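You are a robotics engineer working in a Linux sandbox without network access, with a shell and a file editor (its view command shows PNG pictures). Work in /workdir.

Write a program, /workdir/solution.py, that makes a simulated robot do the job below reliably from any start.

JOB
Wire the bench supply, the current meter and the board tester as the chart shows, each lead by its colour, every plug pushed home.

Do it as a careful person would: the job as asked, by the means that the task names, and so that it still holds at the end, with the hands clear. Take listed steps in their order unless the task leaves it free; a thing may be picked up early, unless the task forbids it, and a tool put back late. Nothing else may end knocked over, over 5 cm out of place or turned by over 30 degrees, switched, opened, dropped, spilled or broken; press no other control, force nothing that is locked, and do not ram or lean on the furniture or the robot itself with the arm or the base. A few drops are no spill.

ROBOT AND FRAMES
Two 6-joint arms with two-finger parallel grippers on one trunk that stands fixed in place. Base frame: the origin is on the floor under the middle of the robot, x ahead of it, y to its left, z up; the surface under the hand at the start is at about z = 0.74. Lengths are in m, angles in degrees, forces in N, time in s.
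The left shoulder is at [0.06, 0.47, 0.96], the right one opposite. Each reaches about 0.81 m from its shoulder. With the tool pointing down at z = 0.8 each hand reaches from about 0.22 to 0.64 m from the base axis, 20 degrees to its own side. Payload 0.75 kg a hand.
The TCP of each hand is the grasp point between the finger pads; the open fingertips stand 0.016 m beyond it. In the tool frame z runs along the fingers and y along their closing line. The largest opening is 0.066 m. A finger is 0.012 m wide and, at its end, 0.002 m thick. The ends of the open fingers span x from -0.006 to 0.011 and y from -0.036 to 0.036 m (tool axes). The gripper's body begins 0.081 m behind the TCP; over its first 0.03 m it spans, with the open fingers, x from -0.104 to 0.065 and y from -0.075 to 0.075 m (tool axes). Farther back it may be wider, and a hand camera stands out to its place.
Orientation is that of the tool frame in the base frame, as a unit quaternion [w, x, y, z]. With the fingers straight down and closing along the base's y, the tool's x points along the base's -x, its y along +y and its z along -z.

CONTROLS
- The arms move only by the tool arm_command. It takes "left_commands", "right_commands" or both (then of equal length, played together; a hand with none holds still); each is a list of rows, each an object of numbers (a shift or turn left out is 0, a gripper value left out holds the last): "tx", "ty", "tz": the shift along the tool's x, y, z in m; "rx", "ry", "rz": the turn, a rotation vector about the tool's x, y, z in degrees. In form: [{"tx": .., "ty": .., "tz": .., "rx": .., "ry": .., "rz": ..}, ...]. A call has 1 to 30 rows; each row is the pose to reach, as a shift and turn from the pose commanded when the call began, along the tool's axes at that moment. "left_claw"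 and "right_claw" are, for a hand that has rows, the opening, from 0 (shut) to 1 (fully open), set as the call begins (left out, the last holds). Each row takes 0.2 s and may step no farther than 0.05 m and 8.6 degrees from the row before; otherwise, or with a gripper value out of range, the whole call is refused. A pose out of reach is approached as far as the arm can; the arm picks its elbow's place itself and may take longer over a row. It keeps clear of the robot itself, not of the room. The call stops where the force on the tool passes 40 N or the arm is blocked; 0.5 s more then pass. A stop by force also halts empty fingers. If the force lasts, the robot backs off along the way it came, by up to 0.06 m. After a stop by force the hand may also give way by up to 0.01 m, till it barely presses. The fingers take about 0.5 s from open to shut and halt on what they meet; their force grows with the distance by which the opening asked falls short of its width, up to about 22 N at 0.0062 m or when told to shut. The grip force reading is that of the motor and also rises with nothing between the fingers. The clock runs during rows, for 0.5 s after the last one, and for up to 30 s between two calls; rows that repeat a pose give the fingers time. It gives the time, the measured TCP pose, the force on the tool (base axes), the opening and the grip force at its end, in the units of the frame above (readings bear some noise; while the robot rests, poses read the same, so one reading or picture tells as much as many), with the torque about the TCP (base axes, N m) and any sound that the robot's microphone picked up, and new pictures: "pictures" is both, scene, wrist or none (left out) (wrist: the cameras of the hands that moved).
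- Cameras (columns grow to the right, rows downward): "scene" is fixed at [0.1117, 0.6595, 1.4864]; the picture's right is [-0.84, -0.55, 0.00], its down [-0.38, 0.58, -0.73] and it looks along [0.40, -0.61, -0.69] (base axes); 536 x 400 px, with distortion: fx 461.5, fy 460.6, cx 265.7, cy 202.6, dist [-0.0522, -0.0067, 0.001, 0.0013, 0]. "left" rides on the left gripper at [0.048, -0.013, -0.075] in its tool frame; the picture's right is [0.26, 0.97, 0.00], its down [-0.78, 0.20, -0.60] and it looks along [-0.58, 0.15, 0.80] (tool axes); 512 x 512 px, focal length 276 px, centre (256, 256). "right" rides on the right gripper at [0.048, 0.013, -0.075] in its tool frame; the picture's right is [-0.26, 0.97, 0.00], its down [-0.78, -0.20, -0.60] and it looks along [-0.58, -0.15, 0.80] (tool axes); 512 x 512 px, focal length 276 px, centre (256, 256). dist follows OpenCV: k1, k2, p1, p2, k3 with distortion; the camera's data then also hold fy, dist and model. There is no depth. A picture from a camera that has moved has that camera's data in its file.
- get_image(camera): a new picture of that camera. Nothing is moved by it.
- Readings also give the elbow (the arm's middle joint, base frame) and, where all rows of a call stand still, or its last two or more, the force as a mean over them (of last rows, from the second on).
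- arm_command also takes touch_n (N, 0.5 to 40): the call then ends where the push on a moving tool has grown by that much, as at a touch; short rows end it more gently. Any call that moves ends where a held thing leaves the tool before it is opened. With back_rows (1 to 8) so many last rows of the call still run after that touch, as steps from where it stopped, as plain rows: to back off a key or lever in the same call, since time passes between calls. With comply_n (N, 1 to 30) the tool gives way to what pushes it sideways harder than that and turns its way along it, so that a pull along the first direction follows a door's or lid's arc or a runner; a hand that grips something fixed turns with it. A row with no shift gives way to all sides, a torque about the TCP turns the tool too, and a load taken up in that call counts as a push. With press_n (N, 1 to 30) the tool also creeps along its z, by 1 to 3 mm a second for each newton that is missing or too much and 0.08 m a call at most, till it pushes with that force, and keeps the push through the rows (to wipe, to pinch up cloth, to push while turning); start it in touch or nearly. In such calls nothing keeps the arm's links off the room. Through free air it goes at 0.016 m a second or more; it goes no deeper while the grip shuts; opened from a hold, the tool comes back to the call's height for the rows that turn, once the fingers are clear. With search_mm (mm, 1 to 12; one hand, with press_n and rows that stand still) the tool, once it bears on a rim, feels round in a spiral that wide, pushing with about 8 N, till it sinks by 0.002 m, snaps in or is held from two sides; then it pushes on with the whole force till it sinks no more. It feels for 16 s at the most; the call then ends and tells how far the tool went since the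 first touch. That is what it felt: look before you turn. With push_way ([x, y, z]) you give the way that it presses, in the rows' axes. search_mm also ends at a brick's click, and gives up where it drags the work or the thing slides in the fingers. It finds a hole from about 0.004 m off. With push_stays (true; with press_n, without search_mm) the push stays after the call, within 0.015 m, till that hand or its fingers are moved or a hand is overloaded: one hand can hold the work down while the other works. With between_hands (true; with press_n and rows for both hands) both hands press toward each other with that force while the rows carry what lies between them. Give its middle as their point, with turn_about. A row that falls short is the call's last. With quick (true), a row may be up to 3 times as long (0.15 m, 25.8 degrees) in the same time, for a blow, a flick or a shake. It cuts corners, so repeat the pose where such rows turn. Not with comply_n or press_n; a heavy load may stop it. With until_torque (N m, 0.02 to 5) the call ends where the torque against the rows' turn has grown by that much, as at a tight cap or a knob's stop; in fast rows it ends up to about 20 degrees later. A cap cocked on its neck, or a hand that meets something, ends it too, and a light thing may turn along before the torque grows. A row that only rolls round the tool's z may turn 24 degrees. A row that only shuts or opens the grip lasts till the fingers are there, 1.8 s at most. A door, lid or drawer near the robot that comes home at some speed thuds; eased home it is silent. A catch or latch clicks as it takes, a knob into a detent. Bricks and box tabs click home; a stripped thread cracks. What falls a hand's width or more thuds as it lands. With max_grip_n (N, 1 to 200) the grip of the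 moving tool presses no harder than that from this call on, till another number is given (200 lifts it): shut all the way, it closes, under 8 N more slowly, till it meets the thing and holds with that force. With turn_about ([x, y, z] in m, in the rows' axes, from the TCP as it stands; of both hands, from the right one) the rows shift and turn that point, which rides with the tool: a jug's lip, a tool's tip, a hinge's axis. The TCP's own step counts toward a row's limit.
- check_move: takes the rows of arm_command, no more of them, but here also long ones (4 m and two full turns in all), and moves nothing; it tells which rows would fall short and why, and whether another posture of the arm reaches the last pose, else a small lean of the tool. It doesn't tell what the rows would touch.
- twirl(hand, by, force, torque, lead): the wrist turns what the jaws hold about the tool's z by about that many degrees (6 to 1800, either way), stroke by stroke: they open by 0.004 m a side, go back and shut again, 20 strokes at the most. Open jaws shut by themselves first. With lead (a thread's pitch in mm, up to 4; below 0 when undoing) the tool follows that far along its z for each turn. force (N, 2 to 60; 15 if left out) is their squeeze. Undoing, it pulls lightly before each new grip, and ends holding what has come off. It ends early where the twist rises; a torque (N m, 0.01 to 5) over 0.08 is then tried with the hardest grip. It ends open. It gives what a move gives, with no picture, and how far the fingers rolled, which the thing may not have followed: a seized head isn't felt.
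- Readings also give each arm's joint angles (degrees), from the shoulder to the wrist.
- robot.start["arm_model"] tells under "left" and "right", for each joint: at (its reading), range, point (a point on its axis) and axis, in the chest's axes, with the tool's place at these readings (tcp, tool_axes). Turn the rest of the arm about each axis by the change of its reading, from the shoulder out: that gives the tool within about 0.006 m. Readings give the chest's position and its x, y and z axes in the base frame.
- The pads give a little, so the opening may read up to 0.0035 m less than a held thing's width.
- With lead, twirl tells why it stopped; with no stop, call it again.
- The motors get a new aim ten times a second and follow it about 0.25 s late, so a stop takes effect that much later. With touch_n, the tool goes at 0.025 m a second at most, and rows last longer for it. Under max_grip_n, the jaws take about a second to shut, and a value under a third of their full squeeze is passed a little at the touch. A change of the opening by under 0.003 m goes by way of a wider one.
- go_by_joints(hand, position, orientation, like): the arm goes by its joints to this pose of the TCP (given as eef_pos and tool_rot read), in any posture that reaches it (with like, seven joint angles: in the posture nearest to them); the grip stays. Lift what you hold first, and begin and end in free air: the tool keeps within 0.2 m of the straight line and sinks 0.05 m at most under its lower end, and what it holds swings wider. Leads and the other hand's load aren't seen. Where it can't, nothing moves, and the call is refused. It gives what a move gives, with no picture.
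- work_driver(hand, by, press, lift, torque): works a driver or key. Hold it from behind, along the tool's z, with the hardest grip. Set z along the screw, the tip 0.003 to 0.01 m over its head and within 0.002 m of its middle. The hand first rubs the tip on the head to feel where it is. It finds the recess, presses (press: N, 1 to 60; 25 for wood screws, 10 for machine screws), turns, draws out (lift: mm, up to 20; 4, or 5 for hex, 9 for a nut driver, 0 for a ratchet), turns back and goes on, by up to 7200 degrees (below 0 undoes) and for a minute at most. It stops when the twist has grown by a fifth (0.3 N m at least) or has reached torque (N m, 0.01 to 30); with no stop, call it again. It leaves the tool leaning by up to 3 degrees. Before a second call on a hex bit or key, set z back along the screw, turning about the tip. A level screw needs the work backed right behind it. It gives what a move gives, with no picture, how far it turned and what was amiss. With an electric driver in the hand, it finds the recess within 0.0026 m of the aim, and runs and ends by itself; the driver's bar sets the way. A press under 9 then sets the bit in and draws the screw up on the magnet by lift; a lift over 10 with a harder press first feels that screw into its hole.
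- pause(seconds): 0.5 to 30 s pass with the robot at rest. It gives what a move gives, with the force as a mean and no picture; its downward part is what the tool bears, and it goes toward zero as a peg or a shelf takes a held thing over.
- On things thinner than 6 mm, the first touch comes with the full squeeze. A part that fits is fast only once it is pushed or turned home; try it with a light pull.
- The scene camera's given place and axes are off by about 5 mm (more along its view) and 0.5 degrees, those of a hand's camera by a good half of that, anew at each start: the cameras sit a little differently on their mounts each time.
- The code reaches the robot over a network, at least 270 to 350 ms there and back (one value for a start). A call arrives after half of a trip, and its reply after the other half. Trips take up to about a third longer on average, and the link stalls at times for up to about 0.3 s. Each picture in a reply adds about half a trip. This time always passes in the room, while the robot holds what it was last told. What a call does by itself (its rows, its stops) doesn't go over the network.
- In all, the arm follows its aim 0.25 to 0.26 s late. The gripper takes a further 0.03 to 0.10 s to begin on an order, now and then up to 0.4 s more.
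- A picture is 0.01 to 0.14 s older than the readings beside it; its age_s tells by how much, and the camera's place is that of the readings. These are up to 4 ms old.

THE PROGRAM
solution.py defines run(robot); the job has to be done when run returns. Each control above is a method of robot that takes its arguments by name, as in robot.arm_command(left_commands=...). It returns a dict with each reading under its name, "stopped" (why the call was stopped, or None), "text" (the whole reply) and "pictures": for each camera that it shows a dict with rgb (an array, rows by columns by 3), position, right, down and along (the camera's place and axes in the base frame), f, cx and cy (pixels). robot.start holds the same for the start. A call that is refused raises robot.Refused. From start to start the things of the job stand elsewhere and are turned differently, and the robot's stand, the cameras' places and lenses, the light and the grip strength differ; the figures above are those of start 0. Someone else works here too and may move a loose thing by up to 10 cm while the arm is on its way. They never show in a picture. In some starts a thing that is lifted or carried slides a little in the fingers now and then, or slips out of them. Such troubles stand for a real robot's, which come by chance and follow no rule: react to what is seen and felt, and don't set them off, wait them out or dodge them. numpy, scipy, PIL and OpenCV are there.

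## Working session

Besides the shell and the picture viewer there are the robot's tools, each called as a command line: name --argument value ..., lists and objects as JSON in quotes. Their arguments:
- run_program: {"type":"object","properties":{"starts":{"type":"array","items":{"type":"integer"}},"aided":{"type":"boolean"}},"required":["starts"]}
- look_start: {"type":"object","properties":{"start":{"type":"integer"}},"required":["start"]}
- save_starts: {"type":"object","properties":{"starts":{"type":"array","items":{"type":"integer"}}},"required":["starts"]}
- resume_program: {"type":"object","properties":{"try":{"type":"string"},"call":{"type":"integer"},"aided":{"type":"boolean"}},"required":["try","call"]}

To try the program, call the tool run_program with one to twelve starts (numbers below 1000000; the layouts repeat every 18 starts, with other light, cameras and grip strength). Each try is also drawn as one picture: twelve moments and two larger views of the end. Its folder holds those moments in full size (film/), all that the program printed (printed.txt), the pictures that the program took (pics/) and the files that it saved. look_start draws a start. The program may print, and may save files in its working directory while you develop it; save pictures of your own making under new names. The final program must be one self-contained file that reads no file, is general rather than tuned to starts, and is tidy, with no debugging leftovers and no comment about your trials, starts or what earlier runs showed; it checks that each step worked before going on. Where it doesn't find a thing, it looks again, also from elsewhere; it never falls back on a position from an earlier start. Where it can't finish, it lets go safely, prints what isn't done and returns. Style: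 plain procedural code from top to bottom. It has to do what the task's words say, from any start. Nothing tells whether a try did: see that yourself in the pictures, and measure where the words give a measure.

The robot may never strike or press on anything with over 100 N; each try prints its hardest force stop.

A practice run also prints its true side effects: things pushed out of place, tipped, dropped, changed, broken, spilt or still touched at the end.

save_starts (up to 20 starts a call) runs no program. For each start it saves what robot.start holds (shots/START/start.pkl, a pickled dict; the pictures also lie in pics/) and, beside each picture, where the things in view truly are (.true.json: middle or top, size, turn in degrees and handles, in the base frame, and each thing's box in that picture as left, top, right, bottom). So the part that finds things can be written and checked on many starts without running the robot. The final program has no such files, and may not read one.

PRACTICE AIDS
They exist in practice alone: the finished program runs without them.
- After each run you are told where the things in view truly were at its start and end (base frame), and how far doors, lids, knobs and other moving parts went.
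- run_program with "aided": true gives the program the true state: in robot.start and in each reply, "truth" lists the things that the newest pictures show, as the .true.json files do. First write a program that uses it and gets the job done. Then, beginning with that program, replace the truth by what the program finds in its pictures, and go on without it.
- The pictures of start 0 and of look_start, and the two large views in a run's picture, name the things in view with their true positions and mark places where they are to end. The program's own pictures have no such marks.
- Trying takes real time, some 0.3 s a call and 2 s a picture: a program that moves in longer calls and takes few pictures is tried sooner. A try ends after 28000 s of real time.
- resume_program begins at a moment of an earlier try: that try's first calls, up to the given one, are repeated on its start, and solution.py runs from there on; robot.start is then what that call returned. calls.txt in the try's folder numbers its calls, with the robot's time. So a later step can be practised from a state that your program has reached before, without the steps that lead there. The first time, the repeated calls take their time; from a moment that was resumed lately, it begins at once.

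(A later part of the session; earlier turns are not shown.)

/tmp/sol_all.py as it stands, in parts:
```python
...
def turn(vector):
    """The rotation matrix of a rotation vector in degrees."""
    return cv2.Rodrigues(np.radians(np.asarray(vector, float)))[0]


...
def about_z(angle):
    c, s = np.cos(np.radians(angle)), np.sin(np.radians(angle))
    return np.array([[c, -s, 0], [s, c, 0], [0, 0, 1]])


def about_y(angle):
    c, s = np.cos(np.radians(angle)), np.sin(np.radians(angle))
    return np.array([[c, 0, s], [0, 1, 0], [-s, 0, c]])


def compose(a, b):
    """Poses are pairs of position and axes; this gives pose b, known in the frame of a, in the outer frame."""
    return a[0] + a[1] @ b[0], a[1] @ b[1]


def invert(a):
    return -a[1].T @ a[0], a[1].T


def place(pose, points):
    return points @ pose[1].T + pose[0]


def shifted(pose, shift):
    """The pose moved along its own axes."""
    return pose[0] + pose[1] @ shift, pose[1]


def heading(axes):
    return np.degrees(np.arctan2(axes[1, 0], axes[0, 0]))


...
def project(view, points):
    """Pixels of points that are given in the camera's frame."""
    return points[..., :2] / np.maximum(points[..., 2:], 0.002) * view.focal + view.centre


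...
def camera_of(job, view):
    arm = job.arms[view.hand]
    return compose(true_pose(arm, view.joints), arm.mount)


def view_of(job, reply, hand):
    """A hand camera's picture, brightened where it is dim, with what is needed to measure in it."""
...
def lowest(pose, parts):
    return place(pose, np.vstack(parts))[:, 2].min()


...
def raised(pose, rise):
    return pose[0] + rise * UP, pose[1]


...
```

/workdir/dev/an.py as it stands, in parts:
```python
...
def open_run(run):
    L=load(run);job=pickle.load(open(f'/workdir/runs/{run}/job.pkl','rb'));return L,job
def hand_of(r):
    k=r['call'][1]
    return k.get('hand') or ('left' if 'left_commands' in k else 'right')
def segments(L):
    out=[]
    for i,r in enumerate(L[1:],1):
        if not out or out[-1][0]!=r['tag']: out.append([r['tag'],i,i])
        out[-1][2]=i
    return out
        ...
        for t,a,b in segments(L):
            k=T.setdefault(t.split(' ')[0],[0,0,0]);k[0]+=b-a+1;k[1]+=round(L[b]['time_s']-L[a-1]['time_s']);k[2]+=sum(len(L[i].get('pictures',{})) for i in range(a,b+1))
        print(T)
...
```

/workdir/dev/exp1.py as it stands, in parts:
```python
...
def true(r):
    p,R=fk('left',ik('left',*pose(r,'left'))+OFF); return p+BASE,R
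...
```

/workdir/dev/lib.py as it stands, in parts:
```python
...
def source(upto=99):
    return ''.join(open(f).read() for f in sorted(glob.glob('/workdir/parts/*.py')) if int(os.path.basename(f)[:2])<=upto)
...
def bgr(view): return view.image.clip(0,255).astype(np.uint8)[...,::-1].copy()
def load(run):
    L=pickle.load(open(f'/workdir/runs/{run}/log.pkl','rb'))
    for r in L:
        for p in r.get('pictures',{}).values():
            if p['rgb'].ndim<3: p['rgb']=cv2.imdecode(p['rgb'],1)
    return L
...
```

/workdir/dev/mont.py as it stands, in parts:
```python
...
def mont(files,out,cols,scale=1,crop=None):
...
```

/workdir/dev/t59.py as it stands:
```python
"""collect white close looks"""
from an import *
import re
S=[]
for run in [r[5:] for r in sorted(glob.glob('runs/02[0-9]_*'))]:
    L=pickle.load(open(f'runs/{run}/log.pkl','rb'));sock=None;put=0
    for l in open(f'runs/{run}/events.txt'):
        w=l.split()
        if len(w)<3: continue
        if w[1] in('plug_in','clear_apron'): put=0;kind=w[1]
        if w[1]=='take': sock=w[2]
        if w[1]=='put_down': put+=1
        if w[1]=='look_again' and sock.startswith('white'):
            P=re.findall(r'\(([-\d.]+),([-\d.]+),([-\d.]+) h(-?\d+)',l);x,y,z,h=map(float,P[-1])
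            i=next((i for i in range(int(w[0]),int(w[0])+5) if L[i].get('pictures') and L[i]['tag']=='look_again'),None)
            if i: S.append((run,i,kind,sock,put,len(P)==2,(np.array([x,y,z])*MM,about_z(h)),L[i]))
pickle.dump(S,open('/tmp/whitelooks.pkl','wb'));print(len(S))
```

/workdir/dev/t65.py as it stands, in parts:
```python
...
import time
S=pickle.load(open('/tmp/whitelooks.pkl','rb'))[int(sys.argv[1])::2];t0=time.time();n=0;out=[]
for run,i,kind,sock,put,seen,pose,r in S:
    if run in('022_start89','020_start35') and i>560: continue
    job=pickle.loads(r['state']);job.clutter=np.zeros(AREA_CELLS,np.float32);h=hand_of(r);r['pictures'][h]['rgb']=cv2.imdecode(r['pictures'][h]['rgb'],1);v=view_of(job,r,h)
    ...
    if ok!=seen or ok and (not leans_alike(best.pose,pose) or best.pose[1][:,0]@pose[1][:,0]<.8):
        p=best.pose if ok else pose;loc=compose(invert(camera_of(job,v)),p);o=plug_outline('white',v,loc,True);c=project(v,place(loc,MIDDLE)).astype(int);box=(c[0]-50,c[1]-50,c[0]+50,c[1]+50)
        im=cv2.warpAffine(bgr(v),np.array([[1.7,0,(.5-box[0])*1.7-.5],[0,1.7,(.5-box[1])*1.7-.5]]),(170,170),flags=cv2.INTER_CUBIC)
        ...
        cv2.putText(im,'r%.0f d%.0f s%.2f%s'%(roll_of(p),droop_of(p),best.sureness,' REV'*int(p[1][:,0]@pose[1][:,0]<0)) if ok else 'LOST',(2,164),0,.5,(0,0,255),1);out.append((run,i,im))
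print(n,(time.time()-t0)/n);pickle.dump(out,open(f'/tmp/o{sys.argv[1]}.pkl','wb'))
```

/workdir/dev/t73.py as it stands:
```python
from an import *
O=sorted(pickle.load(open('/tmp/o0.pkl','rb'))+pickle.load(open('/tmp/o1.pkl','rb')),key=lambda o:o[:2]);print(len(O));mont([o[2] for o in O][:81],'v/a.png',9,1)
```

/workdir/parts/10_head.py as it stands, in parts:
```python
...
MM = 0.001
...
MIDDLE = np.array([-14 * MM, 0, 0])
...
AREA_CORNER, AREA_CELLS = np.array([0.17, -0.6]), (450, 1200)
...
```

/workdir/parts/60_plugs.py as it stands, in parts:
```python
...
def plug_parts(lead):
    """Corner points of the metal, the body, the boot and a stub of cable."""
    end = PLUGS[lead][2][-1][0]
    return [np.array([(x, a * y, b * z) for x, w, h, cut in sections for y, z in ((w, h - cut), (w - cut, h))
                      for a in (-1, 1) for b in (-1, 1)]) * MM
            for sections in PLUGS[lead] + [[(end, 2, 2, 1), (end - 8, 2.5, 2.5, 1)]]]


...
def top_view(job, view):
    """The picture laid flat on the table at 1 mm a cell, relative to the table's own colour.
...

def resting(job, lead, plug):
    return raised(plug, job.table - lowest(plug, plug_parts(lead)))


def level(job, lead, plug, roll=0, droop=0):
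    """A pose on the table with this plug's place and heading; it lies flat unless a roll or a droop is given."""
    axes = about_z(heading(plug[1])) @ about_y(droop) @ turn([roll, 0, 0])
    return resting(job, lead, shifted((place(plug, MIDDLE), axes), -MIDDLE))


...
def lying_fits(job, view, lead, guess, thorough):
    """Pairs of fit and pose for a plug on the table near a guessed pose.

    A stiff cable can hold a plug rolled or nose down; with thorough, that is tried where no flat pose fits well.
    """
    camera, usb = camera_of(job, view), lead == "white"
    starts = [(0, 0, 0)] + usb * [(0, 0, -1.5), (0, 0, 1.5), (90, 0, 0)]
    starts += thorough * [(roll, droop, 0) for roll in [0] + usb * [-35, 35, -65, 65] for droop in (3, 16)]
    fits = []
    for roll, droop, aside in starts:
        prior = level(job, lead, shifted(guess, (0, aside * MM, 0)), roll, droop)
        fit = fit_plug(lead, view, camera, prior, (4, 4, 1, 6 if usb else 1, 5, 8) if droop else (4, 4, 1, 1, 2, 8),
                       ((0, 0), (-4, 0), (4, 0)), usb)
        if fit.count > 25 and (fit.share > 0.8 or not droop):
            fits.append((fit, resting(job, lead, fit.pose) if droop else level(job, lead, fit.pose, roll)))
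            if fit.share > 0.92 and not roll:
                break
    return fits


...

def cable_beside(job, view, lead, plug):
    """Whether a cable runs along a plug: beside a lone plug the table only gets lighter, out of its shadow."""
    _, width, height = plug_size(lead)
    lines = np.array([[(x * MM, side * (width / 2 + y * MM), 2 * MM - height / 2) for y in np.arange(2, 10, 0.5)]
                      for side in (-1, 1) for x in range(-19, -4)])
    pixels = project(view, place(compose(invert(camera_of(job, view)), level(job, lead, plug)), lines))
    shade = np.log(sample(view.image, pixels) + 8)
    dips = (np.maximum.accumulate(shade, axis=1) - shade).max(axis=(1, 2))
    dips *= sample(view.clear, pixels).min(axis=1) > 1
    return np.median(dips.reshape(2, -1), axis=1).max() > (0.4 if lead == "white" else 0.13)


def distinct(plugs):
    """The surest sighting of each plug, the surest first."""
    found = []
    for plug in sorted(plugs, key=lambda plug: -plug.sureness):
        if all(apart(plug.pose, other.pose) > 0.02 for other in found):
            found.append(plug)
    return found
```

View /workdir/v/a.png

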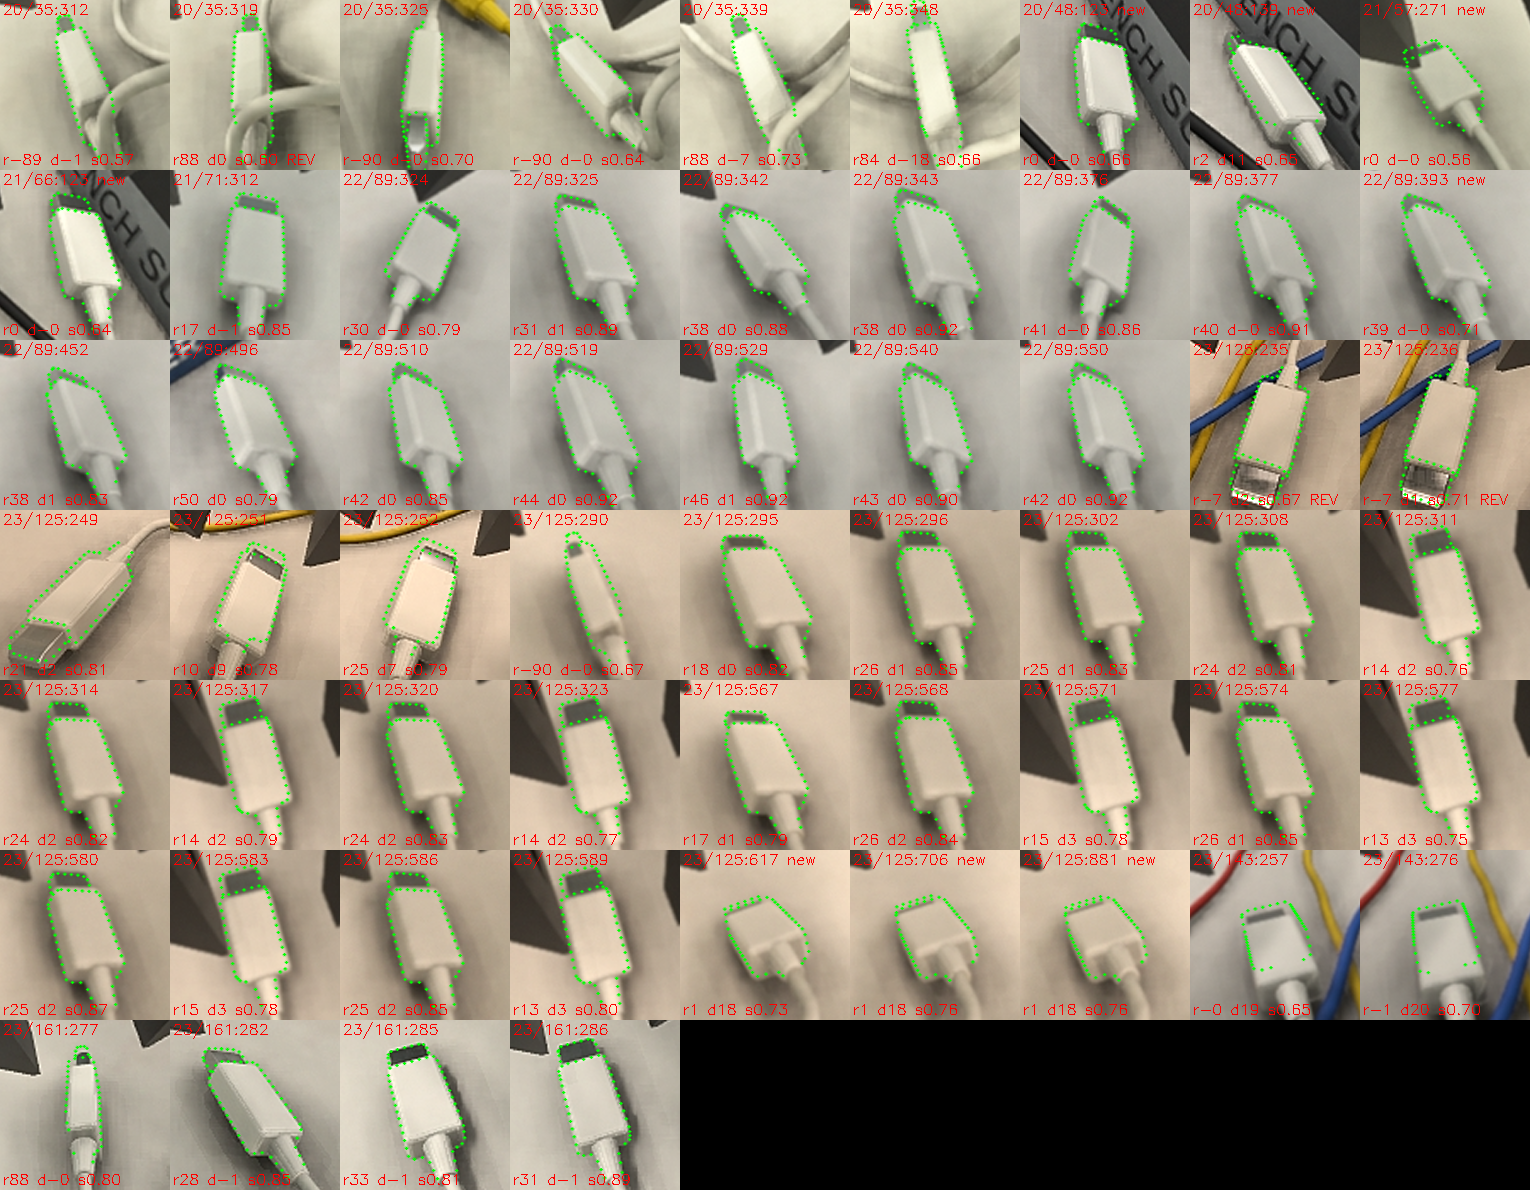

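```bash
cd /workdir; sed -e "s/and sock.startswith('white')/and not sock.startswith('white')/; s/whitelooks/roundlooks/; s/runs\/02\[0-9\]_/runs\/02[23]_/" dev/t59.py > dev/t74.py; python3 dev/t74.py; sed -e "s/whitelooks/roundlooks/; s/'white'/sock.split('-')[0]/g; s/v,loc,True/v,loc,False/" dev/t65.py > dev/t75.py; python3 dev/t75.py 0 & python3 dev/t75.py 1; wait; python3 dev/t73.py
```

```text
431
209 0.39491823643588564
211 0.3956998445411429
1
```

View /workdir/v/a.png

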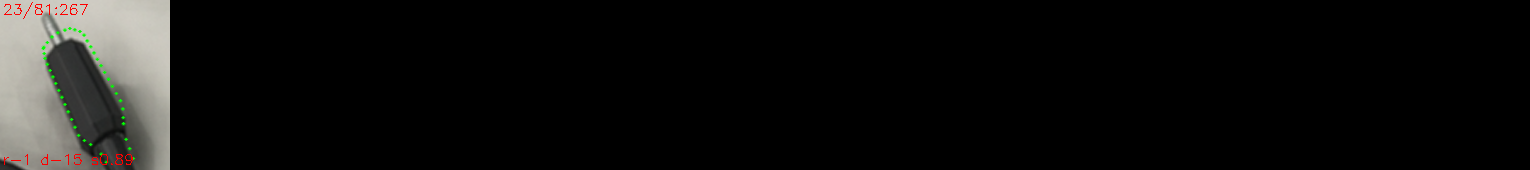

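```bash
cd /workdir; python3 - <<'E'
def sub(f,a,b):
    s=open(f).read();assert s.count(a)==1,(f,a,s.count(a));open(f,'w').write(s.replace(a,b))
f='parts/60_plugs.py'
sub(f,'''def resting(job, lead, plug):
    return raised(plug, job.table - lowest(plug, plug_parts(lead)))


''','')
sub(f,'''    axes = about_z(heading(plug[1])) @ about_y(droop) @ turn([roll, 0, 0])
    return resting(job, lead, shifted((place(plug, MIDDLE), axes), -MIDDLE))
''','''    pose = shifted((place(plug, MIDDLE), about_z(heading(plug[1])) @ about_y(droop) @ turn([roll, 0, 0])), -MIDDLE)
    return raised(pose, job.table - lowest(pose, plug_parts(lead)))
''')
sub(f,'resting(job, lead, fit.pose) if droop','fit.pose if droop')
E
cat > dev/t76.py <<'E'
from an import *
S=pickle.load(open('/tmp/whitelooks.pkl','rb'))[int(sys.argv[1])::2];out=[]
src=source();a=src.index('def cable_beside');exec(src[a:src.index('def distinct')].replace('> (0.4 if lead == "white" else 0.13)',''))
for run,i,kind,sock,put,seen,pose,r in S:
    if not seen or run in('022_start89','020_start35') and i>400 or run=='023_start125' and 300<i<600: continue
    job=pickle.loads(r['state']);job.clutter=np.zeros(AREA_CELLS,np.float32);h=hand_of(r);r['pictures'][h]['rgb']=cv2.imdecode(r['pictures'][h]['rgb'],1);v=view_of(job,r,h)
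    p=level(job,'white',pose);d=cable_beside(job,v,'white',p)
    if d>.1:
        loc=compose(invert(camera_of(job,v)),p);c=project(v,place(loc,MIDDLE)).astype(int);box=(c[0]-55,c[1]-55,c[0]+55,c[1]+55)
        im=cv2.warpAffine(bgr(v),np.array([[1.2,0,(.5-box[0])*1.2-.5],[0,1.2,(.5-box[1])*1.2-.5]]),(132,132),flags=cv2.INTER_CUBIC)[::-1,::-1].copy()
        cv2.putText(im,"%.2f"%d,(2,14),0,.5,(0,0,255),1);out.append((d,i,im))
pickle.dump(out,open(f'/tmp/o{sys.argv[1]}.pkl','wb'))
E
python3 dev/t76.py 0 & python3 dev/t76.py 1; wait; sed -i 's/\[:81\],.v\/a.png.,9/[:84],"v\/a.png",int(sys.argv[1]) if sys.argv[1:] else 9/' dev/t73.py; python3 dev/t73.py 12
```

```text
77
```

View /workdir/v/a.png

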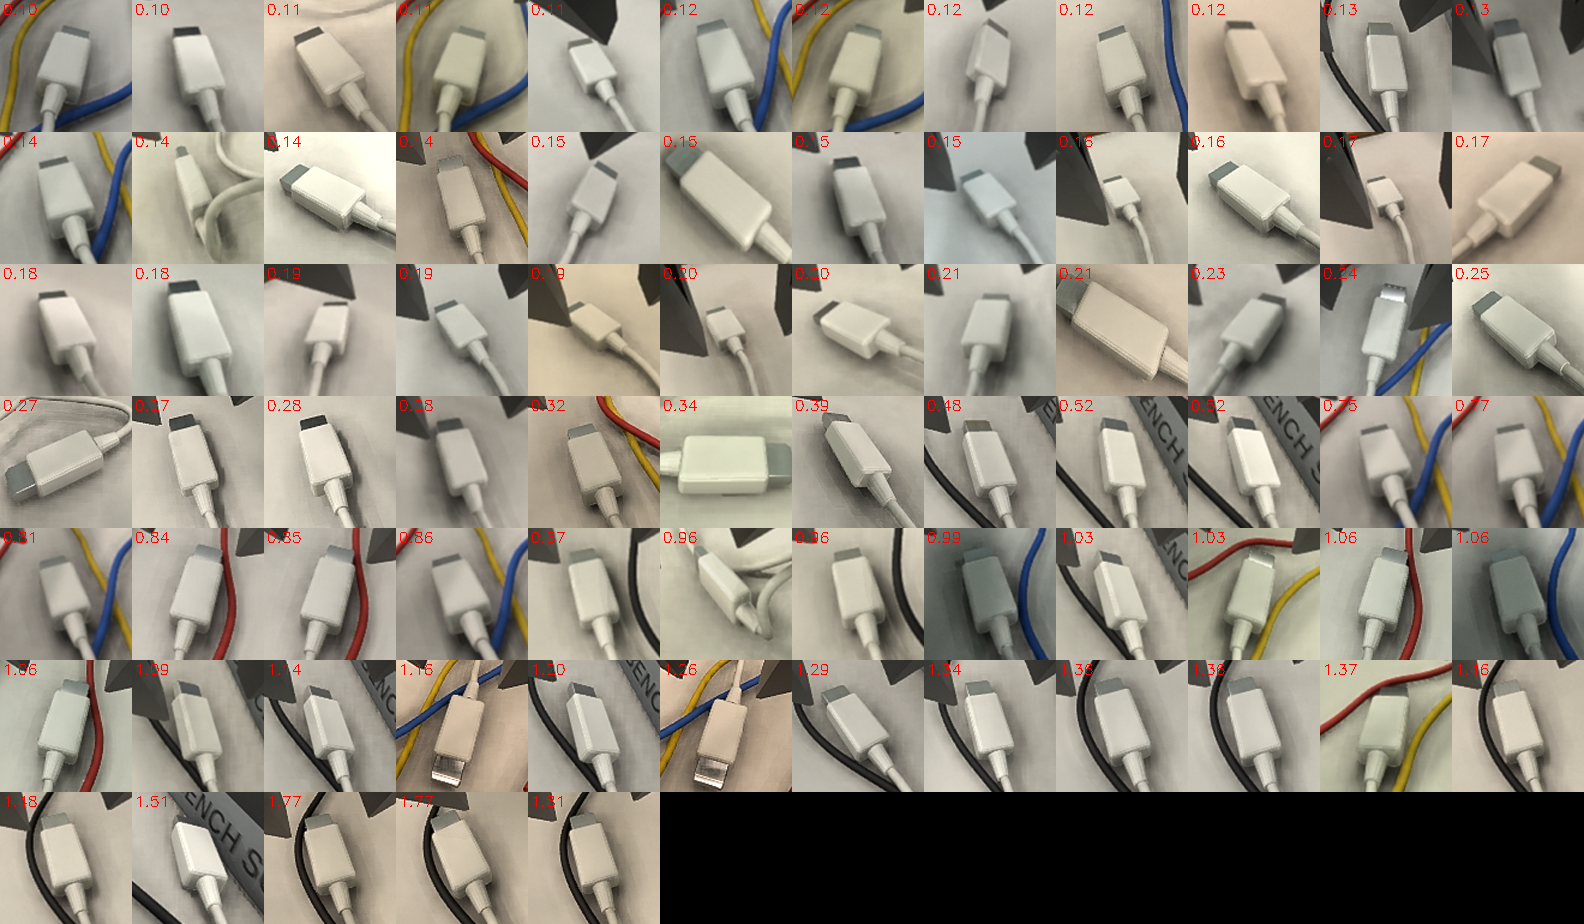

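```bash
cd /workdir; sed -i 's/(0.4 if lead == "white" else 0.13)/(0.45 if lead == "white" else 0.13)/' parts/60_plugs.py; cat > dev/t77.py <<'E'
"""first-survey mosaics of layouts"""
from an import *
ims=[]
for lay in map(int,sys.argv[1:]):
    run=[os.path.basename(d) for d in sorted(glob.glob('runs/02[0-9]_*')) if int(d.split('start')[1])%18==lay][-1]
    L,job=open_run(run);M=np.zeros(AREA_CELLS+(3,),np.float32);D=np.full(AREA_CELLS,9.);lo,hi=[(a,b) for t,a,b in segments(L) if t=='survey'][0]
    for i in range(lo,hi+1):
        r=L[i]
        if not r.get('pictures'): continue
        vars(job).update(vars(pickle.loads(r['state'])));v=view_of(job,r,hand_of(r));im,valid,o=top_view(job,v);f=int(round((o[1]-AREA_CORNER[1])/MM));c=camera_of(job,v)[0]
        x,y=np.meshgrid(o[0]+np.arange(450)*MM,o[1]+np.arange(800)*MM,indexing='ij');d=np.where(valid,np.hypot(x-c[0],y-c[1]),9)
        m=d<D[:,f:f+800];M[:,f:f+800][m]=im[m];D[:,f:f+800][m]=d[m]
    im=(M[20:370,230:1040][::-1,::-1,::-1]*200).clip(0,255).astype(np.uint8).copy();cv2.putText(im,str(lay),(4,40),0,1,(0,255,0),2);ims.append(im)
mont(ims,'v/a.png',2,1)
E
python3 - <<'E'
import json,glob,numpy as np,itertools
for lay in range(18):
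    P={}
    for t in json.load(open(f'/workdir/shots/{lay}/pics/000_scene.true.json')) if 0 else []: pass
import re
for lay in range(18):
    run=[d for d in sorted(glob.glob('/workdir/runs/02[0-9]_*')) if int(d.split('start')[1])%18==lay][-1]
    l=[l for l in open(run+'/events.txt') if ' survey [black red' in l][0]
    G=re.findall(r'\[([^\]]*)\]',l)[1:];P={}
    for n,g in zip('black red white blue yellow'.split(),G):
        p=np.array([[float(a),float(b)] for a,b in re.findall(r'\(([-\d.]+),([-\d.]+)',g)])
        if len(p)==2: P[n]=p[np.argsort(p[:,1])]
    order=sorted(P,key=lambda n:-P[n][:,0].mean());X=[]
    for a,b in itertools.combinations(order,2):
        lo,hi=max(P[a][0,1],P[b][0,1]),min(P[a][1,1],P[b][1,1])
        if lo<hi:
            d=[np.interp(y,P[a][:,1],P[a][:,0])-np.interp(y,P[b][:,1],P[b][:,0]) for y in(lo,hi)]
            if min(d)<0: X.append('%s x %s (%.0f,%.0f)'%(a,b,*d))
    print(lay,' '.join('%s%.0f'%(n[:3],P[n][:,0].mean()) for n in order),X)
E
```

```text
0 bla441 red404 whi346 yel317 blu274 []
1 bla425 red373 whi373 blu302 yel271 ['red x white (24,-32)']
2 bla496 red406 whi386 blu323 yel286 []
3 bla480 red441 whi374 blu370 yel358 ['white x yellow (-58,50)', 'blue x yellow (-23,92)']
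4 red467 bla457 whi388 blu337 yel312 ['red x black (-41,-39)']
5 bla418 red396 whi352 blu305 yel250 ['black x red (59,-7)']
6 red499 bla419 blu359 whi314 yel260 []
7 bla430 red396 whi367 blu293 yel272 ['red x white (32,-13)', 'blue x yellow (-9,56)']
8 bla446 red368 whi345 yel282 blu267 []
9 red384 bla374 whi313 yel273 blu256 ['red x black (-32,63)']
10 red418 bla403 blu303 whi286 yel208 ['red x black (42,-11)', 'blue x white (-5,3)']
11 bla435 whi399 red397 blu283 yel229 []
12 bla452 whi434 red370 blu350 yel282 ['black x white (38,-7)']
13 bla420 red398 whi340 blu325 yel236 ['white x blue (-29,-1)']
14 red419 bla392 whi346 blu270 yel268 ['red x black (68,-15)', 'blue x yellow (25,-19)']
15 bla419 red415 whi346 yel290 blu261 ['black x red (48,-28)']
16 bla463 red412 whi362 blu328 yel309 ['blue x yellow (-14,51)']
17 bla412 whi404 red369 yel316 blu295 ['black x white (-49,69)', 'white x red (-7,-16)', 'yellow x blue (63,-56)']
```

```bash
cd /workdir; python3 dev/t77.py 1 3 7 9 10 12 14 15
```

```text
(no output)
```

View /workdir/v/a.png

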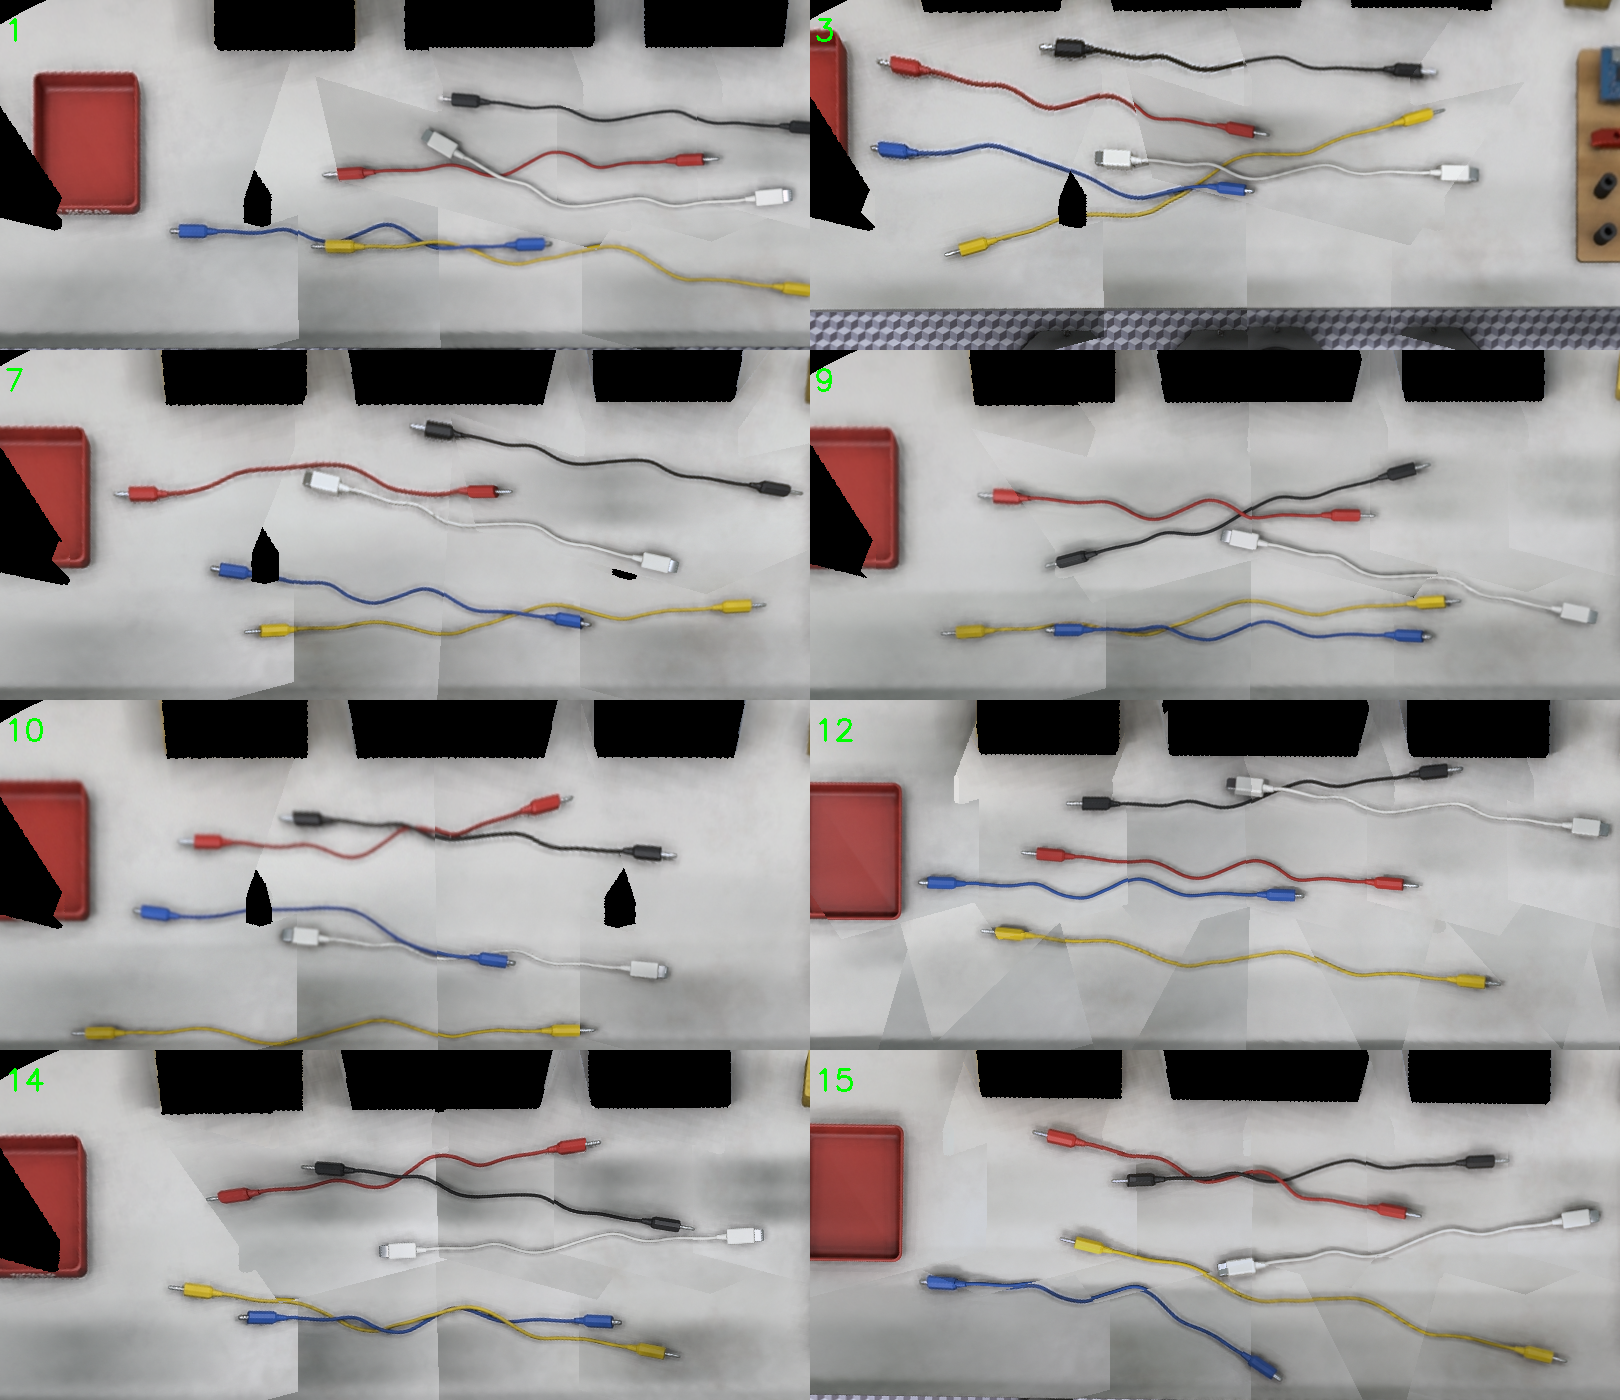

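```bash
cd /workdir; for r in 020_start19 021_start55 021_start71 023_start107 020_start11 022_start83 023_start120 023_start117 023_start81 023_start108 023_start110 023_start112 023_start118; do echo "== $r"; python3 dev/ev.py $r | cut -c1-620; done
```

```text
== 020_start19
30 ~white LPDS | 52 ~red LPDL-SLPDS | 93 black-supp LPIp* | 129 black-test LLPIp* | 164 red-supply LPIp* | 198 red-meter LLPIpm-pm-vGpvGp*v | 297 white-supp LPIp* | 326 white-test LLPIp* | 357 blue-suppl LHFLPDLPIp* | 399 blue-meter LPIp* | 432 yellow-met LHFLFLPDLPIp* | 481 yellow-tes L-SLPIpppvG-c-*v | 575 ?white-supp vGpv | 
== 021_start55
35 ~white LPDS | 57 ~red LPDL-SLPDS | 102 black-supp LPIp* | 135 black-test LLPIp* | 174 red-supply LPIp* | 211 red-meter LLPIp* | 250 white-supp LPIp* | 280 white-test LLPIp* | 313 blue-suppl LHFLPDLPIp* | 359 blue-meter LPIp* | 392 yellow-met LHFLFLPDLLPIp* | 443 yellow-tes L-SLPIp* | 
== 021_start71
56 ~yellow LPDS | 78 ~red LPDL-SLPDS | 121 ~white LPDL-SLPDS | 162 black-supp LPIp* | 192 black-test LPIp* | 247 white-supp LHFLPDLLPIp* | 294 white-test LLHFLPDLPIp* | 345 red-supply LPIp* | 379 red-meter L-SLHFLPDLPIp* | 429 yellow-met LPIp* | 462 yellow-tes LPIp* | 497 blue-suppl LPIp* | 527 blue-meter LLPIp* | 
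== 023_start107
32 ~yellow LPDS | 54 ~red LPDL-SLP-<left>LPDS | 102 ~black LPDLLPDS | 139 white-supp LPIp* | 167 white-test LHFLPDLHFLPDLPIp* | 238 black-supp LHFLPDLPIp* | 285 black-test LPIp* | 322 red-supply LPI-DLPIp* | 366 red-meter L-SLHFLPDLPIp* | 436 yellow-met LPIp* | 468 yellow-tes LPIp* | 505 blue-suppl LPIp* | 535 blue-meter LLPIp* | 
== 020_start11
41 ~red LPDLLPDS | 78 ~white LPDLLP-c-<stop>LPDS | 125 black-supp LPI-DLPIp* | 170 black-test LLPIp* | 207 white-supp LPI-DL-SLHFLPDLPIp* | 272 white-test L-SLPIp* | 308 red-supply LPIp* | 342 red-meter L-SLPIp* | 401 blue-suppl LHFLPDLPIp* | 445 blue-meter LLPIp* | 481 yellow-met LPIp* | 516 yellow-tes FL-SLPIp* | 
== 022_start83
31 ~red LPDLLPDS | 65 ~white LPDLLPDS | 94 black-supp LPIp* | 127 black-test LLPIp* | 164 white-supp LPIp* | 193 white-test L-SLPIp* | 225 red-supply LHFLPDLPIp* | 272 red-meter L-SLPIp* | 311 blue-suppl LPIp* | 342 blue-meter LLPIp* | 378 yellow-met LPIp* | 409 yellow-tes FL-SLPIp* | 
== 023_start120
49 ~blue LPDLLPDS | 84 ~red LPDLLPDS | 119 ~white F-NL-SLHLPDL-SLPDS | 191 black-supp LPIp* | 223 black-test LLPIp* | 259 white-supp LPIp* | 290 white-test LLPIp* | 322 red-supply LPIp* | 355 red-meter LLPIp* | 391 blue-suppl LPIp* | 423 blue-meter LPIp* | 456 yellow-met LPIp* | 490 yellow-tes LPIp* | 
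== 023_start117
37 ~white LPDS | 60 ~black LPDS | 77 red-supply LHFLPDLPI-DLPIp* | 142 red-meter LLPIp* | 181 black-supp LPIp* | 215 black-test LLFLPDL-SLPI-DLPIppp* | 336 white-supp LPIp* | 368 white-test LPIp* | 408 yellow-met LPIp* | 441 yellow-tes LLPIp* | 479 blue-suppl LPIp* | 511 blue-meter LLPIp* | 
== 023_start81
37 ~white LPDS | 57 ~black LPDS | 76 red-supply LPIp* | 112 red-meter LLPIp* | 162 black-supp LPIp* | 194 black-test LHFLPD<arr>LHFLPD<arr>LPI-<arr>D<arr>LLPI-<arr>DLLPIp* | 301 survey[black <arr> | 306 white-supp LPIp* | 337 white-test LPIp* | 370 yellow-met LPIp* | 405 yellow-tes LLPIp* | 442 blue-suppl LPIp* | 474 blue-meter LLPIp* | 513 ?blue-suppl vGpvG-c-vGpvGp | 
== 023_start108
31 ~white LPDL-SLPDS | 68 ~red LPDLLPDS | 101 black-supp FLPDLLPIp* | 147 black-test LLPIp* | 184 ~white L-SLPDS | 208 red-supply LPIp* | 241 red-meter LPIp* | 271 white-supp LHFLPDLPIp* | 315 white-test LLPIp* | 347 yellow-met LPIp* | 380 yellow-tes LPIp* | 418 blue-suppl LPIp* | 449 blue-meter LLPIp* | 
== 023_start110
35 ~white LPDS | 52 ~red LPDLLPDS | 89 black-supp FLPD<left>SLPIp* | 137 black-test LLPIp* | 182 red-supply LPI-DLPIp* | 229 red-meter L-SLPIp* | 267 white-supp LPI-DLPIp* | 315 white-test LLPIp* | 350 blue-suppl LPIp* | 377 blue-meter LLHFLPDLPIp* | 421 yellow-met LPIp* | 455 yellow-tes LLPIp* | 
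== 023_start112
31 ~white LPDS | 48 ~black LPDLLPDS | 83 red-supply LPIp* | 113 red-meter LLPIp* | 154 black-supp LPIp* | 184 black-test LLPIp* | 222 white-supp LLPIp* | 252 white-test L-SLPIp* | 289 blue-suppl LPIp* | 320 blue-meter LLHFLPDLPIp* | 366 yellow-met LPIp* | 399 yellow-tes LPIp* | 
== 023_start118
31 ~black LPDLLPDS | 60 red-supply LPIp* | 90 red-meter LLPIp* | 137 black-supp LPIp* | 169 black-test L-SLPIp* | 206 blue-suppl LHFLPDLLPIp* | 253 blue-meter LLPIp* | 287 white-supp LPIp* | 313 white-test LLPIp* | 345 yellow-met FLHFLPDLPIp* | 389 yellow-tes FLHFLPDLPIp* | 
```

```bash
cd /workdir && awk 'length>120 {print FILENAME": "FNR}' parts/*.py; wc -l parts/*.py; ls; ls dev | head -100
```

```text
   81 parts/10_head.py
   87 parts/20_kin.py
  106 parts/30_edges.py
  197 parts/40_calib.py
  148 parts/50_motion.py
  248 parts/60_plugs.py
  177 parts/62_plan.py
   86 parts/70_search.py
  462 parts/80_work.py
 1592 total
dev
parts
pics
runs
shots
solution.py
start0
v
an.py
armfit.py
armfit0.pkl
base.py
build.py
calshow.py
caltest.py
ev.py
exp1.py
fingerfit.py
fingerfit2.py
lib.py
mont.py
pic.py
plot.py
rect.py
resume.py
sfm.py
sfm0.pkl
sfm0t.pkl
sheet.py
t1.py
t10.py
t11.py
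t12.py
t13.py
t14.py
t15.py
t16.py
t17.py
t18.py
t19.py
t2.py
t20.py
t21.py
t22.py
t23.py
t24.py
t25.py
t26.py
t27.py
t28.py
t29.py
t3.py
t30.py
t31.py
t32.py
t33.py
t34.py
t35.py
t36.py
t37.py
t38.py
t39.py
t4.py
t40.py
t41.py
t42.py
t43.py
t44.py
t45.py
t46.py
t47.py
t48.py
t49.py
t5.py
t50.py
t51.py
t52.py
t53.py
t54.py
t55.py
t56.py
t57.py
t58.py
t59.py
t6.py
t60.py
t61.py
t62.py
t63.py
t64.py
t65.py
t66.py
t67.py
t68.py
t69.py
t7.py
t70.py
t71.py
t72.py
t73.py
t74.py
t75.py
t76.py
t77.py
t8.py
t9.py
wrap.py
x_calib.py
```

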